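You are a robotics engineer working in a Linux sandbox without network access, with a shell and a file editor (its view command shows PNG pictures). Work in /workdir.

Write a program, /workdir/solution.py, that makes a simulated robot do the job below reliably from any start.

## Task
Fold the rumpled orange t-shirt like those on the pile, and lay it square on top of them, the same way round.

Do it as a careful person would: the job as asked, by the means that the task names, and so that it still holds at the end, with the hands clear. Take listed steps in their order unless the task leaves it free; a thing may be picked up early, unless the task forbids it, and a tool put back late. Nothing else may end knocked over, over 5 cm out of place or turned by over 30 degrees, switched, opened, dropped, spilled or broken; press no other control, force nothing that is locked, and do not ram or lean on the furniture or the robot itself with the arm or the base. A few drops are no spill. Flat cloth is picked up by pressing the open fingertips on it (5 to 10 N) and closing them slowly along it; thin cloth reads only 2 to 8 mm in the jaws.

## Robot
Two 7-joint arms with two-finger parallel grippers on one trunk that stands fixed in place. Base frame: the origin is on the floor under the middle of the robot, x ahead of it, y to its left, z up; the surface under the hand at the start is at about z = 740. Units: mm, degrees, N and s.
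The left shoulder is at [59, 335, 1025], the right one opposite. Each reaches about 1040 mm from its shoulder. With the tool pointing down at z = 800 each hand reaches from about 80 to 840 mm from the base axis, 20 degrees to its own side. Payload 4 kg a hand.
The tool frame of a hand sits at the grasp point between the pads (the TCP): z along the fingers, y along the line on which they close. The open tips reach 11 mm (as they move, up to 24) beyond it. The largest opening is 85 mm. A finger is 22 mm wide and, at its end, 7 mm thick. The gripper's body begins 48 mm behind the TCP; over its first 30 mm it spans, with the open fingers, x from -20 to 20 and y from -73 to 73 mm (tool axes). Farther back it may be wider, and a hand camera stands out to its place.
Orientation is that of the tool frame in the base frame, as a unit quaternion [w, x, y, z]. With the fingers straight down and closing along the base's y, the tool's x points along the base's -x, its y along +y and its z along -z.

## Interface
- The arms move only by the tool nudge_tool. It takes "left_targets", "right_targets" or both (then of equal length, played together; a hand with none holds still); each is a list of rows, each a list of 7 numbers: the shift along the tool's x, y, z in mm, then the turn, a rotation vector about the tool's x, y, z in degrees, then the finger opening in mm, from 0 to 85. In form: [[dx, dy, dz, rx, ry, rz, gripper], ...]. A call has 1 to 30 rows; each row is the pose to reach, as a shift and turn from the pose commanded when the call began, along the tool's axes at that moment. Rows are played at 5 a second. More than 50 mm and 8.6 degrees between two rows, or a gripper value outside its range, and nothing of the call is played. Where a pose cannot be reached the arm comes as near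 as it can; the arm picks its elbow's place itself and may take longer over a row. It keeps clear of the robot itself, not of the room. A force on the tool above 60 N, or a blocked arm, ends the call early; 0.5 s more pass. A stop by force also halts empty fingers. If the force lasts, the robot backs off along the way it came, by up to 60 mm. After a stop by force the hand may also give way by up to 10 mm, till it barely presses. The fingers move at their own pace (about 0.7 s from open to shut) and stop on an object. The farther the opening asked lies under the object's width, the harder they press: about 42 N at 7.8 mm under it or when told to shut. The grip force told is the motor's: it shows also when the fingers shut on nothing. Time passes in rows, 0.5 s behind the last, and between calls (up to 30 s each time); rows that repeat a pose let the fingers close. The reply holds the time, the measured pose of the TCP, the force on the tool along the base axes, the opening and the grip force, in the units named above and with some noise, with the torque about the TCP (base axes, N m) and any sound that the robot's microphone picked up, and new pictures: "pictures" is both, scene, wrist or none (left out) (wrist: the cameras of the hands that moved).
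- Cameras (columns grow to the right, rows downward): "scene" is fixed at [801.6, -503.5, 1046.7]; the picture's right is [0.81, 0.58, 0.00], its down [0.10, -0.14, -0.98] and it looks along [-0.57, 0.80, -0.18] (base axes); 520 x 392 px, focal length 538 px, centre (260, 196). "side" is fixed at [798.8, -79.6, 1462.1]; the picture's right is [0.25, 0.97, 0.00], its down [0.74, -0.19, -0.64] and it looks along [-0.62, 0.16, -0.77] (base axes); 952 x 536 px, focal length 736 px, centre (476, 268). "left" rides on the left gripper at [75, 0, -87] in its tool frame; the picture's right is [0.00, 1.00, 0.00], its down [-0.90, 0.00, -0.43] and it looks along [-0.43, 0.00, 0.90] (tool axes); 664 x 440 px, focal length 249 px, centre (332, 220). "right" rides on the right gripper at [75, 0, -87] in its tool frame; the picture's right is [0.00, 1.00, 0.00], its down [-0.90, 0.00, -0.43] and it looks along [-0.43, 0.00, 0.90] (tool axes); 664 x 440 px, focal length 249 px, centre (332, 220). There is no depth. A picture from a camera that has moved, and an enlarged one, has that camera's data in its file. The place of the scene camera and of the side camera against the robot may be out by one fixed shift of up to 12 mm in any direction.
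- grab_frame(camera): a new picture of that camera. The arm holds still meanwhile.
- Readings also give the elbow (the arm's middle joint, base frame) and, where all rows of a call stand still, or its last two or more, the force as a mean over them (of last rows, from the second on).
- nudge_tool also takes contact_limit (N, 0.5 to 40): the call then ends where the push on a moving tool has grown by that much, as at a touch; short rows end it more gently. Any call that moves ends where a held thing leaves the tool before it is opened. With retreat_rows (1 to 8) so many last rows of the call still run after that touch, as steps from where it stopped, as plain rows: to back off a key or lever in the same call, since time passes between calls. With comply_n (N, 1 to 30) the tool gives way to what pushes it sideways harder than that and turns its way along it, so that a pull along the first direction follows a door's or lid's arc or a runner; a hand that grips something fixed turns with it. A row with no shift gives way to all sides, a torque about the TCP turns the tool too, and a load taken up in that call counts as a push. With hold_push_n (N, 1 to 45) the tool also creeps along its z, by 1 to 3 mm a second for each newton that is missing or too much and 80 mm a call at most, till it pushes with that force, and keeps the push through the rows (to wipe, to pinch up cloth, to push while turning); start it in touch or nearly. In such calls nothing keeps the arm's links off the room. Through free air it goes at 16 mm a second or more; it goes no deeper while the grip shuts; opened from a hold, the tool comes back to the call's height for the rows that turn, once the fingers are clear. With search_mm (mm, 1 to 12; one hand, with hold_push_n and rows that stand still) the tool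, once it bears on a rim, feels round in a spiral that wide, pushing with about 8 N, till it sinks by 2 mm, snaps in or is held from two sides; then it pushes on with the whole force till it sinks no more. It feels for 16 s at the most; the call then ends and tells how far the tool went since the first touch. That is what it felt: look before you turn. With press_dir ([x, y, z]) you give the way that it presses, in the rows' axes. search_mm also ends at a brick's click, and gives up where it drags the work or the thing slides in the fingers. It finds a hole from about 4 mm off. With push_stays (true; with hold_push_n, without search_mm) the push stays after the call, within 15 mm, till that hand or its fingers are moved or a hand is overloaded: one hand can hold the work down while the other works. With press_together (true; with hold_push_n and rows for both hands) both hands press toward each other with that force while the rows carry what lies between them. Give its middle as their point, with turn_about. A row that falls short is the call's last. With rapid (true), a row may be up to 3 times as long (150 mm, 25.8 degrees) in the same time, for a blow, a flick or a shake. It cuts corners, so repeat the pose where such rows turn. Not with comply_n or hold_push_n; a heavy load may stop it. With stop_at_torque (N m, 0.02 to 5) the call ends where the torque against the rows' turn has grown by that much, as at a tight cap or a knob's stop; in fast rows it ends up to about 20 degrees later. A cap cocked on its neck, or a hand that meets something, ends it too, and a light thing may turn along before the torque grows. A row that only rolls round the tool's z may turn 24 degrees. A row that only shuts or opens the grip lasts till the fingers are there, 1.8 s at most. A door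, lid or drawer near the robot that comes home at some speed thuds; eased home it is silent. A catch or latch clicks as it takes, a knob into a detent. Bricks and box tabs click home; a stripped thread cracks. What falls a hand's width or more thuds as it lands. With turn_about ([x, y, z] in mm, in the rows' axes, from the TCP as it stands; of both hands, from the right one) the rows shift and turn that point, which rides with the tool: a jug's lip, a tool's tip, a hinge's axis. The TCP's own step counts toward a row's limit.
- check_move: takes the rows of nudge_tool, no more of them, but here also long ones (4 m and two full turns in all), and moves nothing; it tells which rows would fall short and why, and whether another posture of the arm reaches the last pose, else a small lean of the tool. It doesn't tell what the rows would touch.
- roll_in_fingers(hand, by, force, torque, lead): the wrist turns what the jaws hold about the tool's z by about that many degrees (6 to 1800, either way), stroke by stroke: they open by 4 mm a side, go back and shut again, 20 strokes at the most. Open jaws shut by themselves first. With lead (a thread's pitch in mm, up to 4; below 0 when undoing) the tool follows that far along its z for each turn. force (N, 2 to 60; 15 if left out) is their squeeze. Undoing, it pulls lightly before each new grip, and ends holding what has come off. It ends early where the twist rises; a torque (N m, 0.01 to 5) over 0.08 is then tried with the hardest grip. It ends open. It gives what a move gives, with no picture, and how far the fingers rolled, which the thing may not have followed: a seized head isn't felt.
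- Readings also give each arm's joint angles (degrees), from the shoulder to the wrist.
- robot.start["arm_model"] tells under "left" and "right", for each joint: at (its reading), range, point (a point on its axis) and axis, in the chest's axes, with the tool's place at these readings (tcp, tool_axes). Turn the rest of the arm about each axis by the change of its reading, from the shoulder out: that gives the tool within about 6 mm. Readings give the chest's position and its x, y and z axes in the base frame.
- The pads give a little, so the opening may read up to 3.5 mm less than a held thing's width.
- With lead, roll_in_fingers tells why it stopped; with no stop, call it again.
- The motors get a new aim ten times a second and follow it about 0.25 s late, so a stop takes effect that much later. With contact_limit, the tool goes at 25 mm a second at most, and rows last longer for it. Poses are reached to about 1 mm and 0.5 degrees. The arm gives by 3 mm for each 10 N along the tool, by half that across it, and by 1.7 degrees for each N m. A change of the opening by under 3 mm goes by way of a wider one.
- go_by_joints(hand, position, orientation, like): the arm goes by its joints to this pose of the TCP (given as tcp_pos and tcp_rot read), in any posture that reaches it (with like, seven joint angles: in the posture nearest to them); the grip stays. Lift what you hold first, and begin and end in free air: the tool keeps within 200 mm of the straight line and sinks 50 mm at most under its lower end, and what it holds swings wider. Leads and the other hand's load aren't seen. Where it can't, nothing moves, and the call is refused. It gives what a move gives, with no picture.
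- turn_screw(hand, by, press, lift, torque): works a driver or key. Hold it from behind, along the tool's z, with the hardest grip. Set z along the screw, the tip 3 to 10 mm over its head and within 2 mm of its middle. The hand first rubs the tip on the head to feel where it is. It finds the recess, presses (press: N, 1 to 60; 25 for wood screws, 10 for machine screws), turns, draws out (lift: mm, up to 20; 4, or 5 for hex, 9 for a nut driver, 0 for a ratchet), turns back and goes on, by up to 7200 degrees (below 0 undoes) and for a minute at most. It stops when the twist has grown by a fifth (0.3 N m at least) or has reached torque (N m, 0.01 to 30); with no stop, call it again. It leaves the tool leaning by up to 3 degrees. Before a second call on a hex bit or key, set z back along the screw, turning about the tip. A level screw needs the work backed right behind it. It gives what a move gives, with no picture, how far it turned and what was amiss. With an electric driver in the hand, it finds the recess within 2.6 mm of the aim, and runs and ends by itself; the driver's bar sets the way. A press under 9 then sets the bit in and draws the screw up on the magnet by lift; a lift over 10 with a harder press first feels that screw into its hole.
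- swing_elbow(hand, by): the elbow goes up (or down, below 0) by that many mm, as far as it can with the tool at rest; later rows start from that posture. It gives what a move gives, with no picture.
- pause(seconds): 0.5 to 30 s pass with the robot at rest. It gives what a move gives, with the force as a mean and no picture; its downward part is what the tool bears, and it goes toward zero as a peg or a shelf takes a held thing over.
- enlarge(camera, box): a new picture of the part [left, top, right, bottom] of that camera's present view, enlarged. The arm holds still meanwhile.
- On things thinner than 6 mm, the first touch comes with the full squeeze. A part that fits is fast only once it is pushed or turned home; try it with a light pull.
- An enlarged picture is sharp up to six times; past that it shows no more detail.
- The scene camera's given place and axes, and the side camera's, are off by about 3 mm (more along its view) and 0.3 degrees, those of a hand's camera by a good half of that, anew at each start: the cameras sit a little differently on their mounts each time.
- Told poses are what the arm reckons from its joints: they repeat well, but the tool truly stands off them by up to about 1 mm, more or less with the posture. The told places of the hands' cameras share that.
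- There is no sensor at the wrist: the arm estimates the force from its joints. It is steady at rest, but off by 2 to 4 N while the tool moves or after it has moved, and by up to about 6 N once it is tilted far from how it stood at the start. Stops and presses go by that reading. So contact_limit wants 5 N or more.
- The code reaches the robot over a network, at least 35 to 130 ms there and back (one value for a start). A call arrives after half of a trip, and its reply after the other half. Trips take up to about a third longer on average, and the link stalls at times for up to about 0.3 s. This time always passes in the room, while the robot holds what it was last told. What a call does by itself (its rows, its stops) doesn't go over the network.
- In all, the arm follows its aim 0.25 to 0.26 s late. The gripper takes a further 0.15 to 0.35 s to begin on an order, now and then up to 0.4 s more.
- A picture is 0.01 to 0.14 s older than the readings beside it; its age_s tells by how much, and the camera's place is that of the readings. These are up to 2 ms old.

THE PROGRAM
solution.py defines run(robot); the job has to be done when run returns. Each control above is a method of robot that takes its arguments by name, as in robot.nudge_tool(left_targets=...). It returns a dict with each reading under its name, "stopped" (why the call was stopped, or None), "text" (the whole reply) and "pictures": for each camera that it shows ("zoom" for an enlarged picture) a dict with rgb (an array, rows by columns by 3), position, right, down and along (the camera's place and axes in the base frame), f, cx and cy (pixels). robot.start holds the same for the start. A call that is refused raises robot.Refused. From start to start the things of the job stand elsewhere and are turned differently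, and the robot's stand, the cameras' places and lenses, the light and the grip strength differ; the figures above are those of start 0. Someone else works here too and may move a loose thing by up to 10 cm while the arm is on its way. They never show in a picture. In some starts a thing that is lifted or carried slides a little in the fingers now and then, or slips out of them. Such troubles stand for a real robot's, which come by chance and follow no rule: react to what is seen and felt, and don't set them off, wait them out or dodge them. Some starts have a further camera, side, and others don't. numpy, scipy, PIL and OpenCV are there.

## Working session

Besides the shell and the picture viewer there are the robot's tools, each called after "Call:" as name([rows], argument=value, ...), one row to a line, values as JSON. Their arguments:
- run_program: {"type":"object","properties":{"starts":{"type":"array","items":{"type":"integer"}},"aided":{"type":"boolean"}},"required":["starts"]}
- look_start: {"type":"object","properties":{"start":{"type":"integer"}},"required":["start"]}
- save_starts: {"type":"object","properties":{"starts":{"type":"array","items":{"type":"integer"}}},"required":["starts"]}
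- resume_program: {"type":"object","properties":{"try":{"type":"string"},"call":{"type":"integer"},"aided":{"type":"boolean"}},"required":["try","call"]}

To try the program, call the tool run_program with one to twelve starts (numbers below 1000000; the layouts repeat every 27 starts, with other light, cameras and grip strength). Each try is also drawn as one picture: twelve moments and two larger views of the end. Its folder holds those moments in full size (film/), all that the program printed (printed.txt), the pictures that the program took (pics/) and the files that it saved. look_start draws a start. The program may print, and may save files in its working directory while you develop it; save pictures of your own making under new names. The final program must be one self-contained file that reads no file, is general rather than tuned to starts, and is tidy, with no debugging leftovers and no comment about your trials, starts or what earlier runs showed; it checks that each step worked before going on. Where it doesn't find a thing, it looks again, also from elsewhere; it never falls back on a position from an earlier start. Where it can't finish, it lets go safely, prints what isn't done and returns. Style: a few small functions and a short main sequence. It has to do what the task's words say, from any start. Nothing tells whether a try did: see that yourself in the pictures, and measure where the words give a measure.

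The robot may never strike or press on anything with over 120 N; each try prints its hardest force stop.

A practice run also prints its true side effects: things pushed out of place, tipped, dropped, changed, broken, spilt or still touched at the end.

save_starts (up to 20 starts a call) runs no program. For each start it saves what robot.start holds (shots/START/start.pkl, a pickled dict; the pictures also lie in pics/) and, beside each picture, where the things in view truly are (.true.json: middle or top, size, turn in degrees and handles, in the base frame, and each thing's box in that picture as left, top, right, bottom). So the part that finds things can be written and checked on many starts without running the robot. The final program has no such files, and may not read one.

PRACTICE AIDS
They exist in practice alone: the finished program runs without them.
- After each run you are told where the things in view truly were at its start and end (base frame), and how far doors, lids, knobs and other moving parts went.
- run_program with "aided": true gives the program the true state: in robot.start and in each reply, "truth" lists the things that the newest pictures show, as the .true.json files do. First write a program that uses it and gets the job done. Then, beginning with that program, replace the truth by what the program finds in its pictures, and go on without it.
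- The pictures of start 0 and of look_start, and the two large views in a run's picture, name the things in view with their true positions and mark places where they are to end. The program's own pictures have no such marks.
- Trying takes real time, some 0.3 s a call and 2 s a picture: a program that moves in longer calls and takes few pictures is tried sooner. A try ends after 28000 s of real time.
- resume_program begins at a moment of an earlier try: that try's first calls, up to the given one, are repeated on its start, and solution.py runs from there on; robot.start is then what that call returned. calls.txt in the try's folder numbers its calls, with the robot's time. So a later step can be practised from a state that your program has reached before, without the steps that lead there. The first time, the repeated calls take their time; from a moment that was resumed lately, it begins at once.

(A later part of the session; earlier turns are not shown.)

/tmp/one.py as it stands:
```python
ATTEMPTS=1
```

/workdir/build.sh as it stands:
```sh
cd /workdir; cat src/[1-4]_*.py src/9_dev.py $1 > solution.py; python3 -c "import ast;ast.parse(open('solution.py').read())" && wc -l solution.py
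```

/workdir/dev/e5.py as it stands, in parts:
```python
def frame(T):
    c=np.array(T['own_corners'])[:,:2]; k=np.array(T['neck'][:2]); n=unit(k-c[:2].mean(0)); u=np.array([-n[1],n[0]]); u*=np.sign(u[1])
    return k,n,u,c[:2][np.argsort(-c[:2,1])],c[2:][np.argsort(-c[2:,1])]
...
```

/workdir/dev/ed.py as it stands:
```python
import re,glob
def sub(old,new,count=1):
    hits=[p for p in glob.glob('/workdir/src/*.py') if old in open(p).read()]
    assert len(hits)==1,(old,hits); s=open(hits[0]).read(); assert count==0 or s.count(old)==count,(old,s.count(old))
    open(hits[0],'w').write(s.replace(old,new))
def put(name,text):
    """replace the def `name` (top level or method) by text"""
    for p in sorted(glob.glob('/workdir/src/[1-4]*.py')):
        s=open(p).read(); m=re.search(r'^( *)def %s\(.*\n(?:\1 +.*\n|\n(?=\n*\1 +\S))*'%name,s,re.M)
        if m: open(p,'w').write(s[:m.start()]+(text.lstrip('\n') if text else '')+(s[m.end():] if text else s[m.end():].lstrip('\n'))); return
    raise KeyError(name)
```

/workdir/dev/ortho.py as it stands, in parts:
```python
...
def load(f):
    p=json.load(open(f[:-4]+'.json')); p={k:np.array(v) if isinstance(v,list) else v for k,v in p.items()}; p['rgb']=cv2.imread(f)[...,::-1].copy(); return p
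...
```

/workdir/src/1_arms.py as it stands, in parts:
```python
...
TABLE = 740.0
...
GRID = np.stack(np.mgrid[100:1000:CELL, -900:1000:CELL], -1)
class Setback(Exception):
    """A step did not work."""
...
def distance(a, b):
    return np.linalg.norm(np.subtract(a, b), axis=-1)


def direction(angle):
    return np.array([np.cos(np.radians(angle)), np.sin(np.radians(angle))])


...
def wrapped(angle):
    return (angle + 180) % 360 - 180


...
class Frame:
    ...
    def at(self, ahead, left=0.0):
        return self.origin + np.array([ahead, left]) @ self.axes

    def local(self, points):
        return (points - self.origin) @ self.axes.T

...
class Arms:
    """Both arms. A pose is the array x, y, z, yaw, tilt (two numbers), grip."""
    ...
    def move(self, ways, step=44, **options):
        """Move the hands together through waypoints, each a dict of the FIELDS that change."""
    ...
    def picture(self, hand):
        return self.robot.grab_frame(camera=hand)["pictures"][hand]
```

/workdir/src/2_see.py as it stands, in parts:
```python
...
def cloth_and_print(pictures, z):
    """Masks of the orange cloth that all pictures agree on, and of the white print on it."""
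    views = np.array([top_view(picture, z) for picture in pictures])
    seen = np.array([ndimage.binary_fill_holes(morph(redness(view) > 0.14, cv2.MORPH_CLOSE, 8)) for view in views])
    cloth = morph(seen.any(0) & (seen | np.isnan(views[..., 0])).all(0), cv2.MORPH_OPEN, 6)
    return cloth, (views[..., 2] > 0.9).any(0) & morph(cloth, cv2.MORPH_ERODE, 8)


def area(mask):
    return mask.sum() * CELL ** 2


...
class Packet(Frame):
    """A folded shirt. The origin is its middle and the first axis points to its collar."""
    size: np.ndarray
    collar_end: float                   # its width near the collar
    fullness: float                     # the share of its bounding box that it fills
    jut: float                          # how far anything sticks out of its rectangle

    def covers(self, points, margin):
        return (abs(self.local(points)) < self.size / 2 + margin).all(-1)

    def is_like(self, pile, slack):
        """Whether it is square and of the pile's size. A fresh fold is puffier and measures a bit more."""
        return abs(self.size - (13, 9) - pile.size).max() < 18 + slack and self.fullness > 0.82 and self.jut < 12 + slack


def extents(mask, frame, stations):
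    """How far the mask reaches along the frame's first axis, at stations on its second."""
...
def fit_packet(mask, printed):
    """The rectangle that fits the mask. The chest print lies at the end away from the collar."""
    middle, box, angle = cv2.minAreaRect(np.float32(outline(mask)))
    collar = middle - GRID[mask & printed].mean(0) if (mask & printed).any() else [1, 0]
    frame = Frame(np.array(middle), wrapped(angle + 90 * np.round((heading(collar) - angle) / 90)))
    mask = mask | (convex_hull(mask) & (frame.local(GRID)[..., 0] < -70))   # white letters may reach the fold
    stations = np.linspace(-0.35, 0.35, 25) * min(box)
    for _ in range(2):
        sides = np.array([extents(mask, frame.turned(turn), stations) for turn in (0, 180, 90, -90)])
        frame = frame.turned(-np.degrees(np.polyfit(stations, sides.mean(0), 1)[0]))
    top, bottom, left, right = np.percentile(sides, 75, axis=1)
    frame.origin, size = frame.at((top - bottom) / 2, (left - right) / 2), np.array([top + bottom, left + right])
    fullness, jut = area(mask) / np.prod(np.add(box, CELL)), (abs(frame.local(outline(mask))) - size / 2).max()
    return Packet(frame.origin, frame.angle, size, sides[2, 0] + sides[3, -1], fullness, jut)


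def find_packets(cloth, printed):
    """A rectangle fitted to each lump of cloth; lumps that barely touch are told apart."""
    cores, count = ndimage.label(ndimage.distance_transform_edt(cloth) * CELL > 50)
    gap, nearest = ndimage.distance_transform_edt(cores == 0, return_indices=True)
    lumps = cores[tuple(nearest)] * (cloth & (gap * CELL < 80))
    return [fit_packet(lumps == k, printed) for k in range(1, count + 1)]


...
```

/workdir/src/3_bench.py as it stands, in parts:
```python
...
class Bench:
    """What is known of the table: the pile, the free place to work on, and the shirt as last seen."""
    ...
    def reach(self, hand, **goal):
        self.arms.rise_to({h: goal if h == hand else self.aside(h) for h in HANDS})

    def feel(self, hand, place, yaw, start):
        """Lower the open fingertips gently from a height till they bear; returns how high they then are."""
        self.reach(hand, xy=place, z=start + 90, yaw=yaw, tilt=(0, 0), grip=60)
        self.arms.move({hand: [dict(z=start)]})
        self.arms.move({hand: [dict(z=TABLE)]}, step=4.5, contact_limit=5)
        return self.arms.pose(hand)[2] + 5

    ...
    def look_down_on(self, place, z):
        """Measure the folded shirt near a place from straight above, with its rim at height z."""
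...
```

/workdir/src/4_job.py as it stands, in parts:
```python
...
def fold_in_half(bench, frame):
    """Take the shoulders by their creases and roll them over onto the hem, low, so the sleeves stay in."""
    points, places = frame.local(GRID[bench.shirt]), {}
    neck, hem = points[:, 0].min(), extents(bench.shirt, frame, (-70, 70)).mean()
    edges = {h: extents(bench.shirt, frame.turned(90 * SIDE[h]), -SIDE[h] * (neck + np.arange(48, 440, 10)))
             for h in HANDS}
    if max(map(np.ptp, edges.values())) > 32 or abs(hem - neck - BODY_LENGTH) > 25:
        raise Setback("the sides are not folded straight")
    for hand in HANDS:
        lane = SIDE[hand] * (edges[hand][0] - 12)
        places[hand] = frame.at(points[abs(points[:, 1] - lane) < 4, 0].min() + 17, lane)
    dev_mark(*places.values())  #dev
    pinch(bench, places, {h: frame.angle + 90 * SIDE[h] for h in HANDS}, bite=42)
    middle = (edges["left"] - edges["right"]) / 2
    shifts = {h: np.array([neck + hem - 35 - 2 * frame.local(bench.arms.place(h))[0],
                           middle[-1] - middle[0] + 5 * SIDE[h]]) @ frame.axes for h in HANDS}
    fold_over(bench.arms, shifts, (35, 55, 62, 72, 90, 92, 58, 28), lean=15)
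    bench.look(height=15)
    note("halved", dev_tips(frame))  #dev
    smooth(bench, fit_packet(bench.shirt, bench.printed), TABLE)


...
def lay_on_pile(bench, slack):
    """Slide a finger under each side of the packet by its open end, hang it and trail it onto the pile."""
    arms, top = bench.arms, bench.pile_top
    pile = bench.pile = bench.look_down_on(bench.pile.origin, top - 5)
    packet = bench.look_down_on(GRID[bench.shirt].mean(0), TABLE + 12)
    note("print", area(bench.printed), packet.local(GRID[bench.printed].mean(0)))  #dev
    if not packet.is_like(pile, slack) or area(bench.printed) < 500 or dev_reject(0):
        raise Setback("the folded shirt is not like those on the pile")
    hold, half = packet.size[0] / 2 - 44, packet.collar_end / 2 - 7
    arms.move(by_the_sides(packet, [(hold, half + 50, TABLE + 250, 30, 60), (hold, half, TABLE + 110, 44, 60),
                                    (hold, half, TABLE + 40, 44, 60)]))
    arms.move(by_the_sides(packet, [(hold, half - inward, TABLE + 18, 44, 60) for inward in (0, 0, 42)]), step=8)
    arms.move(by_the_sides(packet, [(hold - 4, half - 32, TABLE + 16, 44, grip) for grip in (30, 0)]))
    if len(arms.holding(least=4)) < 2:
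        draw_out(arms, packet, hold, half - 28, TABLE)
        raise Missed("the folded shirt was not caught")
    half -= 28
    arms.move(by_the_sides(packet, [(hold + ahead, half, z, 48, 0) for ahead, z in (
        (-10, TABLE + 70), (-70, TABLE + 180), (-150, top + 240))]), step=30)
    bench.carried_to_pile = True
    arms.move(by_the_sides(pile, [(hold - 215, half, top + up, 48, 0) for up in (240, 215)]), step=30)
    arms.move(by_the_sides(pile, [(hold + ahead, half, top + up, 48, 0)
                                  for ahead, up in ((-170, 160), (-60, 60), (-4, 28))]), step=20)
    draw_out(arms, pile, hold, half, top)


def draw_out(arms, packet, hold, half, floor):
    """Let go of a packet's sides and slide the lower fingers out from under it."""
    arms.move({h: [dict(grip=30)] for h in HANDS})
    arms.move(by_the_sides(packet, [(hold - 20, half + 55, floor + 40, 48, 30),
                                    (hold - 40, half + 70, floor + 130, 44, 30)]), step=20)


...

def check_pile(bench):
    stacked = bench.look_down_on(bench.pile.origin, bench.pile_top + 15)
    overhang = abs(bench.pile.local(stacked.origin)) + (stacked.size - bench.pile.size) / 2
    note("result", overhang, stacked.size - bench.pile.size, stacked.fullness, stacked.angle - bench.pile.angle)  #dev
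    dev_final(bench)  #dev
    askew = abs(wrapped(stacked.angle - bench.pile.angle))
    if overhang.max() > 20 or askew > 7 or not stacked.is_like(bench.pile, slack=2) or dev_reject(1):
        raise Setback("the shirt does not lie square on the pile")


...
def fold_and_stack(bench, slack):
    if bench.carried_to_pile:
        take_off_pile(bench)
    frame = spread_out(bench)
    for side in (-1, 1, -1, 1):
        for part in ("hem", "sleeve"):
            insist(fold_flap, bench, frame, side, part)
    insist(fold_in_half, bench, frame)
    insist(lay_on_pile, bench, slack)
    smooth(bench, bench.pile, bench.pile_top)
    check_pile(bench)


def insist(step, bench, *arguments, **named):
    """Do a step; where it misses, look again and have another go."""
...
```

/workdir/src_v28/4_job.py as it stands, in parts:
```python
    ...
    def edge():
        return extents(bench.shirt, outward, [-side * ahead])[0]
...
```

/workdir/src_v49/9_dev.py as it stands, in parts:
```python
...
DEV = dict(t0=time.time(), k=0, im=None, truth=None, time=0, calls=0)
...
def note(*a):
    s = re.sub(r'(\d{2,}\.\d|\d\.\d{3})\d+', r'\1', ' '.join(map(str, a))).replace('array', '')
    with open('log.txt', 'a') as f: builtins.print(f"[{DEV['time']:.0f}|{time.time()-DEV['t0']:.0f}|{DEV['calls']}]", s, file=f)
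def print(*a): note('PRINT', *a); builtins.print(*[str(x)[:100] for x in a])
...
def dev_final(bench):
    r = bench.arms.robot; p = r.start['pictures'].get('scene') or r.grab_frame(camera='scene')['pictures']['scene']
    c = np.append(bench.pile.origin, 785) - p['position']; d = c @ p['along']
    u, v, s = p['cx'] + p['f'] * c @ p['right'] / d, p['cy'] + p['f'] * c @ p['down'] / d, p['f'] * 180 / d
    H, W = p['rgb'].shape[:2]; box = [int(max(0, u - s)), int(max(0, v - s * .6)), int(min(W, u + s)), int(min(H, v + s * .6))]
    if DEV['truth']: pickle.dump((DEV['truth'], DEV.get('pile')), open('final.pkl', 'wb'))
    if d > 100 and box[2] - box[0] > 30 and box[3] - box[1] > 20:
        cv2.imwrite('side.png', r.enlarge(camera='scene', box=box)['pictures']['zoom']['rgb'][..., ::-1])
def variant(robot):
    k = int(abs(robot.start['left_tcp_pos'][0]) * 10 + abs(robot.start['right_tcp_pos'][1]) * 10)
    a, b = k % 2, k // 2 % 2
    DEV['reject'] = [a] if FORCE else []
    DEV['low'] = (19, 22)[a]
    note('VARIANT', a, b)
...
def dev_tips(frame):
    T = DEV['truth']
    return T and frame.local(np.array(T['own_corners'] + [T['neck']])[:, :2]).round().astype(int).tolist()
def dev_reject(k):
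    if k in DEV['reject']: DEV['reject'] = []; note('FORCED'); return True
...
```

View /workdir/v/a.png

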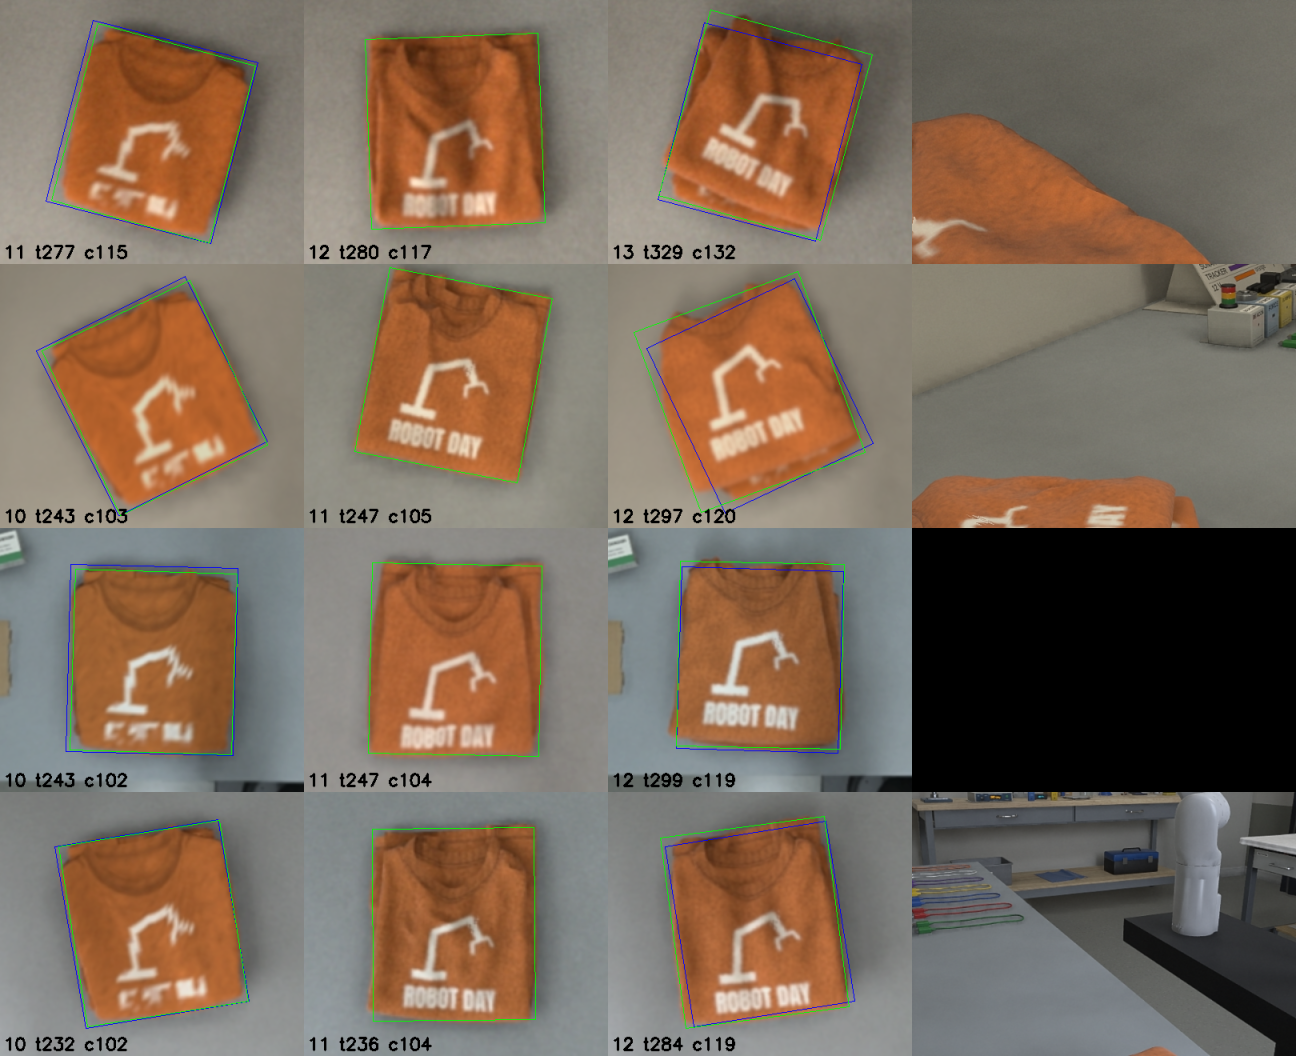

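```bash
cd /workdir && for r in runs/050_*; do echo $r $(grep -h ' level ' $r/log.txt | awk '{print $3}'); done; sed -n 120,130p runs/050_start57/calls.txt | cut -c1-150
cat > /tmp/x.py <<'E'
@guarded
def run(robot):
    bench=Bench(Arms(robot)); DEV['time']=robot.start['time']
    bench.middle=np.array([516.,200.]); bench.pile=Packet(np.array([540.,626.9]),-14.8,np.array([228.6,203.8]),202,.91,2); bench.pile_top=780.5
    bench.arms.yaw=dict(left=32,right=-56)
    p=bench.look_down_on(bench.pile.origin, bench.pile_top+15); note(dev_tips(bench.pile))
    arms, hand, (end, edge) = bench.arms, "left", bench.pile.size / 2
    packet=bench.pile
    spots = [(ahead - end, side * (edge - 55)) for side in (1, -1) for ahead in (30, 80, 130, 180)]
    level = bench.feel(hand, packet.at(*spots[0]), packet.angle, bench.pile_top + 40)
    note("level", level)
    pats = [(*spot, up) for spot in spots[1:] for up in (48, 0, 0, 48)]
    arms.move({hand: [dict(xy=packet.at(ahead, left), z=level + up) for ahead, left, up in [(*spots[0], 48)] + pats]}, step=49)
    p=bench.look_down_on(bench.pile.origin, bench.pile_top+15); note(dev_tips(bench.pile))
    bench.reach(hand, xy=packet.at(0,0), z=level+90, yaw=packet.angle, tilt=(0,0), grip=60)
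    stroke = [(end + ahead, 0, up) for ahead, up in ((-102, 55), (-92, 12), (-15, 12), (0, 55))]
    arms.move({hand: [dict(xy=packet.at(ahead, left), z=level + up) for ahead, left, up in stroke]}, step=49)
    p=bench.look_down_on(bench.pile.origin, bench.pile_top+15); note(dev_tips(bench.pile))
E
sh build.sh /tmp/x.py
```

```text
runs/050_start54 752.1 792.1
runs/050_start55 748.8 791.1
runs/050_start57 749.6 790.1
runs/050_start59 748.7 790.4
runs/050_start62
runs/050_start64 749.5 790.7
runs/050_start66 749.8
runs/050_start67 749.9 790.6
runs/050_start69 749.2 790.1
runs/050_start70 749.3 789.5
runs/050_start72 749.5 791.1
runs/050_start73 749.1 790.6
120 290.7 s nudge_tool
121 294.4 s nudge_tool
122 298.8 s nudge_tool
123 303.4 s nudge_tool
124 304.7 s nudge_tool
125 307.1 s nudge_tool
126 311.6 s nudge_tool
127 312.8 s nudge_tool
128 315.5 s nudge_tool
129 322.1 s nudge_tool
130 326.3 s nudge_tool
947 solution.py
```

Call:
resume_program(try="050_start57", call=125, aided=true)

```text
start 57: the program ran to its end; ended at 334 s after 13 calls; force stops 0; side effects: none; picture: runs/051_start57/film.png
truly, at the start (base frame, mm): orange t-shirt middle [444.0, 299.0, 764.0], its own corners (two of the hem, then the upper outer ends) [[379.0, 273.0, 741.0], [404.0, 282.0, 742.0], [486.0, 261.0, 741.0], [346.0, 388.0, 741.0]], the middle of its top edge [478.0, 357.0, 742.0], 20% lying open; folded orange t-shirt middle [541.0, 629.0, 771.0], turned -103.0 degrees; green plug middle [521.0, -141.0, 746.0], turned -90.0 degrees; folded orange t-shirt middle [551.0, 626.0, 750.0], turned -106.0 degrees
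truly, at the end (base frame, mm): orange t-shirt middle [547.0, 620.0, 796.0], its own corners (two of the hem, then the upper outer ends) [[672.0, 645.0, 778.0], [647.0, 540.0, 793.0], [544.0, 639.0, 801.0], [546.0, 666.0, 800.0]], the middle of its top edge [645.0, 604.0, 792.0], 25% lying open; folded orange t-shirt middle [541.0, 629.0, 771.0], turned -103.0 degrees; folded orange t-shirt middle [551.0, 626.0, 750.0], turned -106.0 degrees
truly, parts that move: brown mailer right inner wall turns from 90 (shut) to 0 (open) degrees: 0 at the start, 0 to 0 on the way, 0 at the end; brown mailer right wall top turns from 90 (shut) to 0 (open) degrees: 0 at the start, 0 to 0 on the way, 0 at the end; brown mailer right back ear turns from 90 (shut) to 0 (open) degrees: 0 at the start, 0 to 0 on the way, 0 at the end; brown mailer right lid wing turns from 90 (shut) to 0 (open) degrees: 0 at the start, 0 to 0 on the way, 0 at the end; brown mailer right outer wall turns from 90 (shut) to 0 (open) degrees: -0 at the start, -0 to -0 on the way, -0 at the end; brown mailer right front ear turns from 90 (shut) to 0 (open) degrees: -0 at the start, -0 to -0 on the way, -0 at the end; brown mailer lid turns from 90 (shut) to 0 (open) degrees: -0 at the start, -0 to -0 on the way, -0 at the end; brown mailer tuck flap turns from 90 (shut) to 0 (open) degrees: -0 at the start, -0 to -0 on the way, -0 at the end
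```

```bash
cd /workdir && grep -E '^\S+ \[\[|level' runs/051_start57/log.txt; grep DOWN runs/051_start57/log.txt | cut -c1-420; python3 -c "
import cv2,glob,numpy as np
cv2.imwrite('v/a.png',np.hstack([cv2.imread(p) for p in sorted(glob.glob('runs/051_start57/o??.png'))]))"
```

```text
[312|732|2] [[119, 57], [118, -59], [-16, 15], [-21, 42], [101, 7]]
[317|742|5] level 791.9
[329|776|9] [[121, 52], [122, -56], [-16, 16], [-21, 40], [103, 7]]
[334|788|13] [[123, 51], [126, -57], [1, 13], [-4, 39], [107, 5]]
[312|732|2] DOWN 1 [Packet(origin=([541.3, 622.7]), angle=-13.0, size=([226.4, 203.2]), collar_end=198.9, fullness=0.913, jut=3.945)] {'centre': [536.0, 625.0, 798.0], 'corners': [[415.0, 548.0, 786.0], [624.0, 504.0, 789.0], [663.0, 705.0, 794.0], [471.0, 744.0, 795.0]], 'top_z': 836.0, 'own_corners': [[670.0, 652.0, 783.0], [639.0, 540.0, 798.0], [528.0, 646.0, 800.0], [530.0, 673.0, 798.0]], 'lies_open': 0.25, 'ne
[329|776|9] DOWN 2 [Packet(origin=([542.2, 621.4]), angle=-12.7, size=([231., 205.]), collar_end=198.0, fullness=0.908, jut=4.063)] {'centre': [536.0, 624.0, 794.0], 'corners': [[413.0, 548.0, 796.0], [625.0, 500.0, 780.0], [667.0, 699.0, 787.0], [468.0, 743.0, 793.0]], 'top_z': 816.0, 'own_corners': [[670.0, 646.0, 780.0], [644.0, 541.0, 798.0], [529.0, 646.0, 797.0], [530.0, 671.0, 797.0]], 'lies_open': 0.26, 'neck
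[334|788|13] DOWN 3 [Packet(origin=([547.9, 619.2]), angle=-14.3, size=([241.1, 208.7]), collar_end=196.9, fullness=0.871, jut=8.192)] {'centre': [547.0, 620.0, 796.0], 'corners': [[419.0, 551.0, 803.0], [633.0, 503.0, 784.0], [669.0, 699.0, 786.0], [496.0, 746.0, 800.0]], 'top_z': 819.0, 'own_corners': [[672.0, 645.0, 778.0], [647.0, 540.0, 793.0], [544.0, 639.0, 801.0], [546.0, 666.0, 800.0]], 'lies_open': 0.25, 'n
```

View /workdir/v/a.png

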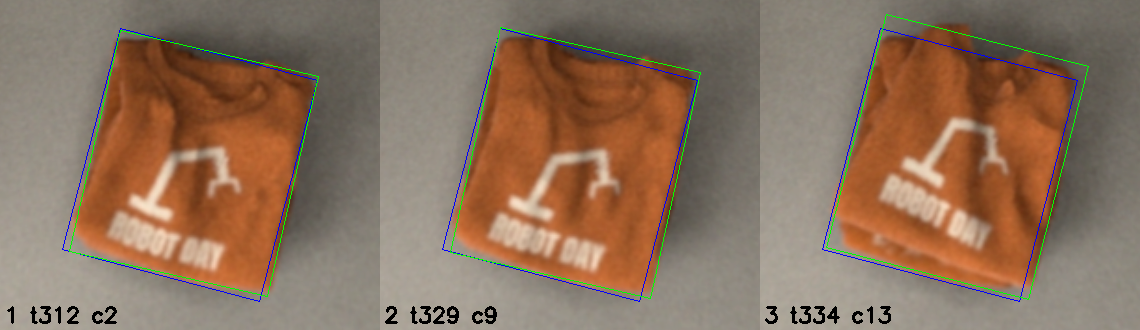

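```bash
cd /workdir && cat > /tmp/x.py <<'E'
@guarded
def run(robot):
    bench=Bench(Arms(robot)); DEV['time']=robot.start['time']
    bench.middle=np.array([516.,200.]); bench.pile=Packet(np.array([540.,626.9]),-14.8,np.array([228.6,203.8]),202,.91,2); bench.pile_top=780.5
    bench.arms.yaw=dict(left=32,right=-56)
    arms, hand, (end, edge) = bench.arms, "left", bench.pile.size / 2
    packet=bench.pile; level=790.5
    bench.reach(hand, xy=packet.at(0,0), z=level+90, yaw=packet.angle, tilt=(0,0), grip=60)
    stroke = [(end + ahead, 0, up) for ahead, up in ((-102, 60), (-92, 21), (-15, 21), (0, 60))]
    arms.move({hand: [dict(xy=packet.at(ahead, left), z=level + up) for ahead, left, up in stroke]}, step=49)
    p=bench.look_down_on(bench.pile.origin, bench.pile_top+15); note(dev_tips(bench.pile))
    spots = [(ahead - end, side * (edge - 55)) for side in (1, -1) for ahead in (30, 80, 125, 165, 200)]
    level = bench.feel(hand, packet.at(*spots[0]), packet.angle, bench.pile_top + 40)
    note("level", level)
    pats = [(*spot, up) for spot in spots[1:] for up in (48, 0, 0, 48)]
    arms.move({hand: [dict(xy=packet.at(ahead, left), z=level + up) for ahead, left, up in [(*spots[0], 48)] + pats]}, step=49)
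    p=bench.look_down_on(bench.pile.origin, bench.pile_top+15); note(dev_tips(bench.pile))
    bench.reach(hand, xy=packet.at(-260,0), z=level+90, yaw=packet.angle, tilt=55*direction(packet.angle), grip=85)
    cv2.imwrite('low.png', arms.picture(hand)['rgb'][...,::-1])
E
sh build.sh /tmp/x.py
```

```text
948 solution.py
```

Call:
resume_program(try="050_start57", call=125, aided=true)

```text
start 57: the program ran to its end; ended at 335 s after 13 calls; force stops 0; side effects: none; picture: runs/052_start57/film.png
truly, at the start (base frame, mm): orange t-shirt middle [444.0, 299.0, 764.0], its own corners (two of the hem, then the upper outer ends) [[379.0, 273.0, 741.0], [404.0, 282.0, 742.0], [486.0, 261.0, 741.0], [346.0, 388.0, 741.0]], the middle of its top edge [478.0, 357.0, 742.0], 20% lying open; folded orange t-shirt middle [541.0, 629.0, 771.0], turned -103.0 degrees; green plug middle [521.0, -141.0, 746.0], turned -90.0 degrees; folded orange t-shirt middle [551.0, 626.0, 750.0], turned -106.0 degrees
truly, at the end (base frame, mm): orange t-shirt middle [537.0, 624.0, 794.0], its own corners (two of the hem, then the upper outer ends) [[670.0, 644.0, 780.0], [643.0, 540.0, 797.0], [531.0, 646.0, 798.0], [531.0, 671.0, 797.0]], the middle of its top edge [642.0, 605.0, 795.0], 26% lying open; folded orange t-shirt middle [541.0, 629.0, 771.0], turned -103.0 degrees; folded orange t-shirt middle [551.0, 626.0, 750.0], turned -106.0 degrees; brown mailer right inner wall middle [400.0, 951.0, 741.0], turned to 0.0 degrees (shut 90.0, open 0.0); brown mailer right wall top middle [400.0, 985.0, 741.0], turned to 0.0 degrees (shut 90.0, open 0.0); brown mailer right front ear middle [313.0, 1030.0, 741.0], turned to -0.0 degrees (shut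 90.0, open 0.0); brown mailer right outer wall middle [400.0, 1020.0, 741.0], turned to -0.0 degrees (shut 90.0, open 0.0); sensor carton middle [540.0, 928.0, 750.0], turned -76.0 degrees; brown mailer right back ear middle [487.0, 1030.0, 741.0], turned to 0.0 degrees (shut 90.0, open 0.0)
truly, parts that move: brown mailer right inner wall turns from 90 (shut) to 0 (open) degrees: 0 at the start, 0 to 0 on the way, 0 at the end; brown mailer right wall top turns from 90 (shut) to 0 (open) degrees: 0 at the start, 0 to 0 on the way, 0 at the end; brown mailer right outer wall turns from 90 (shut) to 0 (open) degrees: -0 at the start, -0 to -0 on the way, -0 at the end; brown mailer right front ear turns from 90 (shut) to 0 (open) degrees: -0 at the start, -0 to -0 on the way, -0 at the end; brown mailer right back ear turns from 90 (shut) to 0 (open) degrees: 0 at the start, 0 to 0 on the way, 0 at the end; brown mailer right lid wing turns from 90 (shut) to 0 (open) degrees: 0 at the start, 0 to 0 on the way, 0 at the end
```

```bash
cd /workdir && R=runs/052_start57; grep -E '^\S+ \[\[|level' $R/log.txt; grep DOWN $R/log.txt | cut -c1-330; python3 -c "
import cv2,glob,numpy as np
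cv2.imwrite('v/a.png',np.hstack([cv2.imread(p) for p in sorted(glob.glob('$R/o??.png'))]+[cv2.resize(cv2.imread('$R/low.png')[60:280,166:498],(498,330))]))"
```

```text
[314|14|4] [[119, 57], [119, -58], [-16, 16], [-21, 42], [103, 7]]
[320|25|7] level 791.1
[332|70|11] [[121, 50], [122, -58], [-14, 16], [-20, 40], [104, 5]]
[314|14|4] DOWN 1 [Packet(origin=([541.3, 622.2]), angle=-12.8, size=([226.7, 203.1]), collar_end=199.3, fullness=0.911, jut=4.615)] {'centre': [537.0, 625.0, 798.0], 'corners': [[415.0, 548.0, 786.0], [625.0, 504.0, 788.0], [663.0, 705.0, 793.0], [471.0, 744.0, 796.0]], 'top_z': 834.0, 'own_corners': [[670.0, 652.0, 782.0], [64
[332|70|11] DOWN 2 [Packet(origin=([543. , 620.5]), angle=-13.0, size=([231.4, 206.1]), collar_end=200.2, fullness=0.912, jut=3.835)] {'centre': [537.0, 624.0, 794.0], 'corners': [[412.0, 548.0, 796.0], [631.0, 503.0, 787.0], [668.0, 698.0, 785.0], [469.0, 742.0, 794.0]], 'top_z': 813.0, 'own_corners': [[670.0, 644.0, 780.0], [6
```

View /workdir/v/a.png

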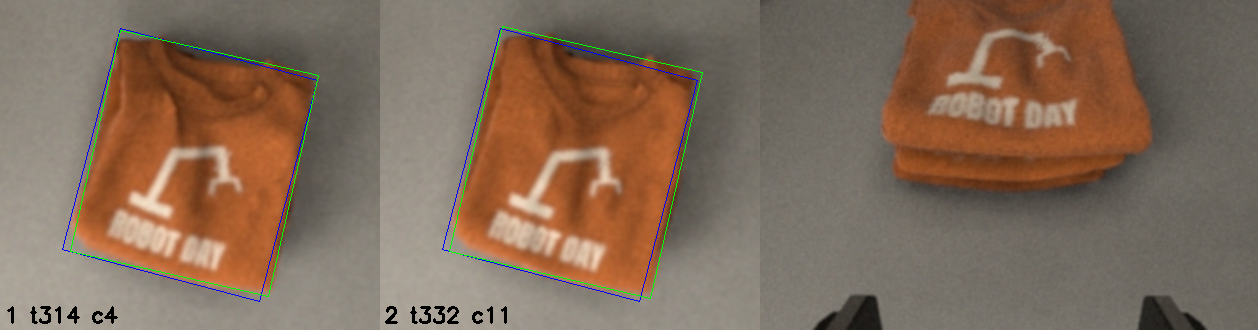

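```bash
cd /workdir && cat dev/ortho.py | head -30; cat dev/fin.py; ls runs/050_start57/pics | tail -12
```

```text
import numpy as np, cv2
def project(p, P):
    d=np.asarray(P,float)-np.asarray(p['position'])
    z=d@np.asarray(p['along'])
    return np.stack([p['cx']+p['f']*(d@np.asarray(p['right']))/z, p['cy']+p['f']*(d@np.asarray(p['down']))/z],-1), z
def ortho(p, z=740, x=(100,1000), y=(-800,900), s=2.0):
    # image: up = +x, left = +y  (as seen from the robot)
    xs=np.arange(x[1],x[0],-s); ys=np.arange(y[1],y[0],-s)
    X,Y=np.meshgrid(xs,ys,indexing='ij')
    uv,d=project(p,np.stack([X,Y,np.full_like(X,z)],-1))
    uv[d<=0]=-10
    return cv2.remap(p['rgb'],uv[...,0].astype('f4')-.5,uv[...,1].astype('f4')-.5,cv2.INTER_LINEAR)
import json
def load(f):
    p=json.load(open(f[:-4]+'.json')); p={k:np.array(v) if isinstance(v,list) else v for k,v in p.items()}; p['rgb']=cv2.imread(f)[...,::-1].copy(); return p
def grid(im,x,y,s,step=50):
    im=im.copy()
    for X in range(int(np.ceil(x[0]/step))*step,int(x[1]),step):
        r=int((x[1]-X)/s); cv2.line(im,(0,r),(8,r),(255,255,0)); cv2.putText(im,str(X),(10,r+4),0,.35,(255,255,0))
        for Y in range(int(np.ceil(y[0]/step))*step,int(y[1]),step): cv2.circle(im,(int((y[1]-Y)/s),r),1,(0,255,255),-1)
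    for Y in range(int(np.ceil(y[0]/step))*step,int(y[1]),step):
        c=int((y[1]-Y)/s); cv2.putText(im,str(Y),(c-12,im.shape[0]-4),0,.35,(255,255,0))
    return im
import sys,glob,pickle,re,numpy as np
first=True
for pat in sys.argv[1:]:
 for R in sorted(glob.glob(f'/workdir/runs/{pat}_*/final.pkl')):
  T,P=pickle.load(open(R,'rb'))
  if first: print(P,'\n',T); first=False
  a=np.radians([v for k,v in P.items() if 'turn' in k or 'yaw' in k][0]+90); A=np.array([[np.cos(a),np.sin(a)],[-np.sin(a),np.cos(a)]]); L=lambda p:(np.array(p)[...,:2]-P['centre'][:2])@A.T
  C=L(T['corners']); C=C[np.lexsort((C[:,1]>0,C[:,0]>0))]; al=np.vstack([C,L(T['own_corners']),L(T['neck'])])
  m=re.findall(r'DOWN \d+ \[Packet.*?size=\((.*?)\)',open(R[:-9]+'log.txt').read())[-1]
  print(R.split('/')[-2],C.round().astype(int).tolist(),'span',np.ptp(al,axis=0).round(),'mine',m,'neck',L(T['neck']).round())
136_left.json
136_left.png
137_right.json
137_right.png
146_left.json
146_left.png
148_left.json
148_left.png
166_left.json
166_left.png
167_zoom.json
167_zoom.png
```

```bash
cd /workdir && cat > dev/prints.py <<'E'
import sys,glob,re,pickle; sys.path.insert(0,'dev')
from ortho import load
exec(open('src/1_arms.py').read()+open('src/2_see.py').read())
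np.set_printoptions(precision=0,suppress=True)
def pr(pic,z,near):
    cloth,printed=cloth_and_print([pic],z); p=min(find_packets(cloth,printed),key=lambda p:distance(p.origin,near))
    P=GRID[printed&p.covers(GRID,5)]; return p,P
for pat in sys.argv[1:]:
 for R in sorted(glob.glob(f'runs/{pat}_*/final.pkl')):
  T,PP=pickle.load(open(R,'rb')); R=R[:-10]
  a=np.radians(PP['yaw']+90); A=np.array([[np.cos(a),np.sin(a)],[-np.sin(a),np.cos(a)]]); L=lambda p:(np.array(p)[...,:2]-PP['centre'][:2])@A.T
  C=L(T['corners']); C=C[np.lexsort((C[:,1]>0,C[:,0]>0))]
  fs=[f for f in sorted(glob.glob(R+'/pics/*.png')) if 'left' in f or 'right' in f][-3:]
  pics=[load(f) for f in fs]; near=lambda p:p['position'][:2]+[20,0]
  pile,P0=pr(pics[0],775,near(pics[0])); pk,P1=pr(pics[1],752,near(pics[1])); st,P2=pr(pics[2],795,near(pics[2]))
  out=[]
  for fr,P in((pile,P0),(pk,P1),(pile,P2)):
    Q=fr.local(P); top=np.percentile(Q[:,0],97); logo=Q[Q[:,0]>top-60]
    out.append(np.array([top,*Q.mean(0),logo[:,1].mean()]))
  print(R[5:],C[:2,0],L(T['neck']),'pile',out[0],'table',out[1],'shift',out[2]-out[1])
E
python3 dev/prints.py 046 048 049 050
```

```text
046_start29 [-120. -119.] [101.  -5.] pile [ 13. -45.   4.  -0.] table [ 18. -52.  -2. -10.] shift [10.  7. -4. -5.]
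046_start31 [-107.  -86.] [100.   3.] pile [ 12. -47.   5.   3.] table [  0. -70.   9.   1.] shift [23. 23. -1.  1.]
046_start32 [-103.  -94.] [111. -10.] pile [ 13. -42.   3.   1.] table [ 22. -48.   4.  -4.] shift [ 3.  3. -6. -7.]
046_start35 [-111. -105.] [106.   4.] pile [ 13. -46.   4.   0.] table [ 14. -55.  -0.  -7.] shift [ 5.  4. 12. 11.]
046_start38 [-102.  -78.] [129. -10.] pile [ 13. -47.   3.   0.] table [ 15. -52.  15.   9.] shift [36. 35. -4. -1.]
046_start40 [-111.  -99.] [106.  -2.] pile [ 12. -47.   4.   1.] table [  7. -65.   8.   2.] shift [ 4.  5.  0. -1.]
046_start41 [-106. -107.] [101.  -5.] pile [ 13. -47.   4.   0.] table [ 11. -55.  10.   2.] shift [ 9.  6. -1. -1.]
046_start43 [-107. -111.] [104. -19.] pile [ 12. -48.   7.   4.] table [ 11. -60.  -2.  -8.] shift [ -0.   1. -11. -13.]
046_start44 [-115. -105.] [101.   8.] pile [ 13. -45.   0.  -1.] table [  6. -66.   7.   0.] shift [ 7.  7. -5. -4.]
046_start45 [-109. -105.] [97.  3.] pile [ 12. -47.   4.   1.] table [  2. -68.  13.   5.] shift [ 5.  5. -4. -4.]
048_start27 [-110. -105.] [106.  -4.] pile [ 12. -47.   6.   3.] table [ 20. -50.  14.  10.] shift [-2. -4.  2. -2.]
048_start30 [-112.  -88.] [114.  -4.] pile [ 13. -46.   3.  -0.] table [ 12. -56.  15.   6.] shift [14. 16. -7. -8.]
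048_start37 [-108.  -99.] [104.   5.] pile [ 12. -47.   5.   2.] table [ 13. -57.   9.  -1.] shift [-1.  0.  4.  5.]
048_start39 [-100.  -84.] [124.  10.] pile [ 13. -45.   7.   3.] table [ 14. -56.  10.   3.] shift [34. 33. 11. 14.]
048_start46 [-107.  -85.] [107.   3.] pile [ 13. -48.   2.  -0.] table [ 11. -59.  23.  26.] shift [ 13.  10.  -2. -13.]
048_start48 [-121. -107.] [95.  6.] pile [ 13. -48.   5.   2.] table [  2. -66.   7.   2.] shift [5. 2. 6. 6.]
048_start52 [-105. -101.] [106.  11.] pile [ 13. -47.   5.   2.] table [ 17. -55.  16.   4.] shift [-0.  3. 10. 12.]
048_start53 [-104. -106.] [99.  0.] pile [ 12. -46.   7.   4.] table [  2. -66.   5.  -3.] shift [10.  7. 11. 10.]
049_start28 [-104. -111.] [102.  13.] pile [ 14. -39.   1.  -2.] table [ 14. -57.  15.   5.] shift [ 1.  1. -3. -2.]
049_start49 [-114. -109.] [102.  -6.] pile [ 12. -47.   6.   3.] table [ 18. -52.  20.  11.] shift [ -5.  -6. -10.  -9.]
049_start58 [-122. -109.] [100.   5.] pile [ 12. -48.   6.   4.] table [  4. -65.  14.   5.] shift [3. 3. 2. 3.]
049_start60 [-102.  -94.] [114.   3.] pile [ 12. -46.   7.   4.] table [ 22. -50.   9.   1.] shift [ 7.  7. 10.  9.]
049_start61 [-104. -110.] [98.  7.] pile [ 12. -49.   3.   1.] table [ 13. -59.   6.   1.] shift [ 0.  1. -4. -4.]
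049_start63 [-108. -109.] [107.  -5.] pile [ 13. -46.   4.   0.] table [ 18. -55.  -1. -10.] shift [-2. -0. -3. -1.]
049_start65 [-113. -101.] [100.  -6.] pile [ 13. -47.   3.   0.] table [  9. -61.  15.  11.] shift [10.  9. -5. -9.]
049_start68 [-113.  -98.] [102.  -2.] pile [ 12. -47.   4.   1.] table [ 14. -55.   0.  -6.] shift [3. 2. 5. 3.]
049_start71 [-110. -107.] [105.  14.] pile [ 13. -46.   1.  -0.] table [ 12. -60.  12.   9.] shift [3. 1. 6. 5.]
049_start74 [-108. -108.] [103.   4.] pile [ 13. -46.   3.   1.] table [ 14. -56.   9.   3.] shift [ 1. -2.  3.  3.]
050_start54 [-108. -108.] [95. 10.] pile [ 13. -47.   5.   2.] table [  2. -66.  16.   7.] shift [3. 2. 3. 7.]
050_start55 [-113. -115.] [93. -3.] pile [ 13. -42.   1.  -1.] table [ -2. -70.   7.  -0.] shift [ 6. 38. -4. -6.]
050_start57 [-103.  -65.] [124. -16.] pile [ 12. -47.   4.   2.] table [ -0. -69.  14.  14.] shift [ 46.  47.  -9. -14.]
050_start59 [-109. -115.] [92. 19.] pile [ 12. -46.   1.  -0.] table [ -1. -70.  12.  10.] shift [ 4. -0. -1. -3.]
050_start64 [-119. -114.] [ 83. -10.] pile [ 13. -45.   4.   1.] table [ -7. -43.   6.  -5.] shift [ 6.  5. -1. -2.]
050_start67 [-102.  -92.] [103.   4.] pile [ 13. -46.   6.   2.] table [  2. -68.  11.   0.] shift [27. 27.  3.  5.]
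050_start69 [-95. -71.] [110.  -2.] pile [ 13. -46.   3.   0.] table [ 16. -54.  12.   7.] shift [41. 43. 12.  7.]
050_start70 [-118. -101.] [89.  7.] pile [ 13. -46.   5.   2.] table [ -2. -56.  -4.  -1.] shift [ -1. -16.  26.  15.]
050_start72 [-117. -112.] [86.  6.] pile [ 12. -46.   4.   0.] table [ -5. -73.  14.   7.] shift [ 2.  2. -1. -3.]
050_start73 [-121. -103.] [92.  0.] pile [ 12. -48.   3.   1.] table [  0. -68.  10.   8.] shift [ 4.  2.  4. -1.]
```

```bash
cd /workdir && grep edges runs/050_start62/log.txt | cut -c1-200; python3 - <<'E'
import cv2,numpy as np,glob,re
rows=[]
for s in (62,66,70,69):
    R=f'runs/050_start{s}'
    o=sorted(glob.glob(R+'/o??.png'))[-5:]
    rows.append(np.hstack([cv2.imread(p) for p in o]))
cv2.imwrite('v/a.png',cv2.resize(np.vstack(rows),None,fx=.7,fy=.7,interpolation=cv2.INTER_AREA))
E
```

```text
[131|488|55] edges -1 100.6 [144. 204. 249. 219. 136. 122. 107. 104.  96.] [[484, 170], [484, -72], [150, -251], [157, 189], [16, -8]]
[158|558|66] edges -1 100.6 [104. 106. 105. 105. 106. 104. 105. 102.  96.] [[484, 170], [480, -37], [137, 23], [157, 189], [16, -8]]
[174|596|75] edges 1 100.6 [114. 176. 195. 207. 146. 132. 115. 100. 104.] [[489, 69], [480, -37], [140, 24], [185, 185], [21, 0]]
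[207|693|87] edges 1 100.6 [ 72.  76.  79.  91.  96. 100. 101. 102. 106.] [[486, 44], [480, -37], [143, 1], [167, -20], [19, -14]]
```

View /workdir/v/a.png

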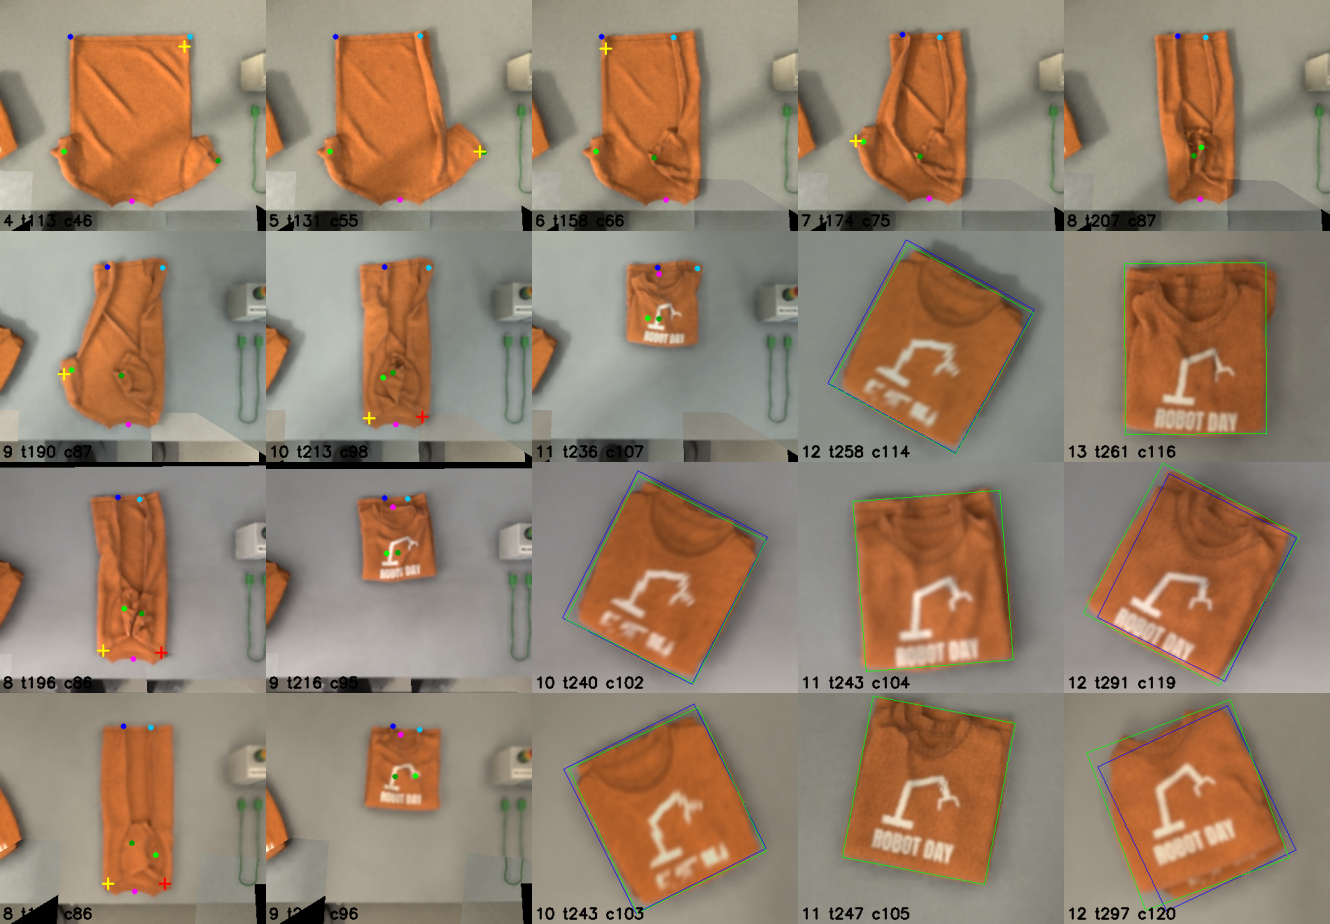

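```bash
cd /workdir && cp -r src src_v50 && python3 - <<'E'
import sys; sys.path.insert(0,'dev')
from ed import *
sub('''    jut: float                          # how far anything sticks out of its rectangle
''','''    jut: float                          # how far anything sticks out of its rectangle
    emblem: np.ndarray                  # the top of its print, if that shows
''')
sub('''    return Packet(frame.origin, frame.angle, size, sides[2, 0] + sides[3, -1], fullness, jut)
''','''    white = frame.local(GRID[mask & printed])
    emblem = frame.at(np.percentile(white[:, 0], 97), white[:, 1].mean()) if area(mask & printed) > 500 else None
    return Packet(frame.origin, frame.angle, size, sides[2, 0] + sides[3, -1], fullness, jut, emblem)
''')
put('is_like','''
    def is_like(self, pile, slack):
        """Whether it is square, face up and of the pile's size. A fresh fold is puffier and measures a bit more."""
        square = self.fullness > 0.82 and self.jut < 12 + slack
        return square and self.emblem is not None and abs(self.size - (13, 9) - pile.size).max() < 18 + slack
''')
sub('''    note("print", area(bench.printed), packet.local(GRID[bench.printed].mean(0)))  #dev
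    if not packet.is_like(pile, slack) or area(bench.printed) < 500 or dev_reject(0):''','''    if not packet.is_like(pile, slack) or dev_reject(0):''')
sub('''hang it and trail it onto the pile."""''','''hang it and trail it onto the pile.

    Returns the packet as it lay on the table.
    """''')
sub('''    draw_out(arms, pile, hold, half, top)
''','''    draw_out(arms, pile, hold, half, top)
    return packet
''')
sub('for ahead in (30, 80, 130, 180)]','for ahead in np.linspace(30, 2 * end - 32, 5)]')
sub('((-102, 55), (-92, 12), (-15, 12), (0, 55))]','((-102, 60), (-92, 21 if floor > TABLE else DEV["low"]), (-15, 21 if floor > TABLE else DEV["low"]), (0, 60))]')
sub("(19, 22)[a]","(16, 21)[a]")
put('check_pile','''
def check_pile(bench, packet):
    """The outline shows what hangs over the pile, the print whether the shirt has slid back from an edge."""
    pile, stacked = bench.pile, bench.look_down_on(bench.pile.origin, bench.pile_top + 15)
    overhang = abs(pile.local(stacked.origin)) + (stacked.size - pile.size) / 2
    note("result", overhang, stacked.size - pile.size, stacked.fullness, stacked.angle - pile.angle, stacked.emblem is not None and pile.local(stacked.emblem) - packet.local(packet.emblem))  #dev
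    dev_final(bench)  #dev
    if (not stacked.is_like(pile, slack=2) or overhang.max() > 20 or abs(wrapped(stacked.angle - pile.angle)) > 7
            or distance(pile.local(stacked.emblem), packet.local(packet.emblem)) > 25 or dev_reject(1)):
        raise Setback("the shirt does not lie square on the pile")
''')
sub('''    insist(lay_on_pile, bench, slack)''','''    packet = insist(lay_on_pile, bench, slack)''')
sub('''    check_pile(bench)
''','''    check_pile(bench, packet)
''')
sub('edges.values())) > 32','edges.values())) > 40')
E
sh build.sh /tmp/one.py; python3 dev/mock.py 050_start73 | tail -3
```

```text
938 solution.py
Setback: the folded shirt is not like those on the pile
Not done: the shirt does not lie neatly folded on the pile.
050_start73 returned
```

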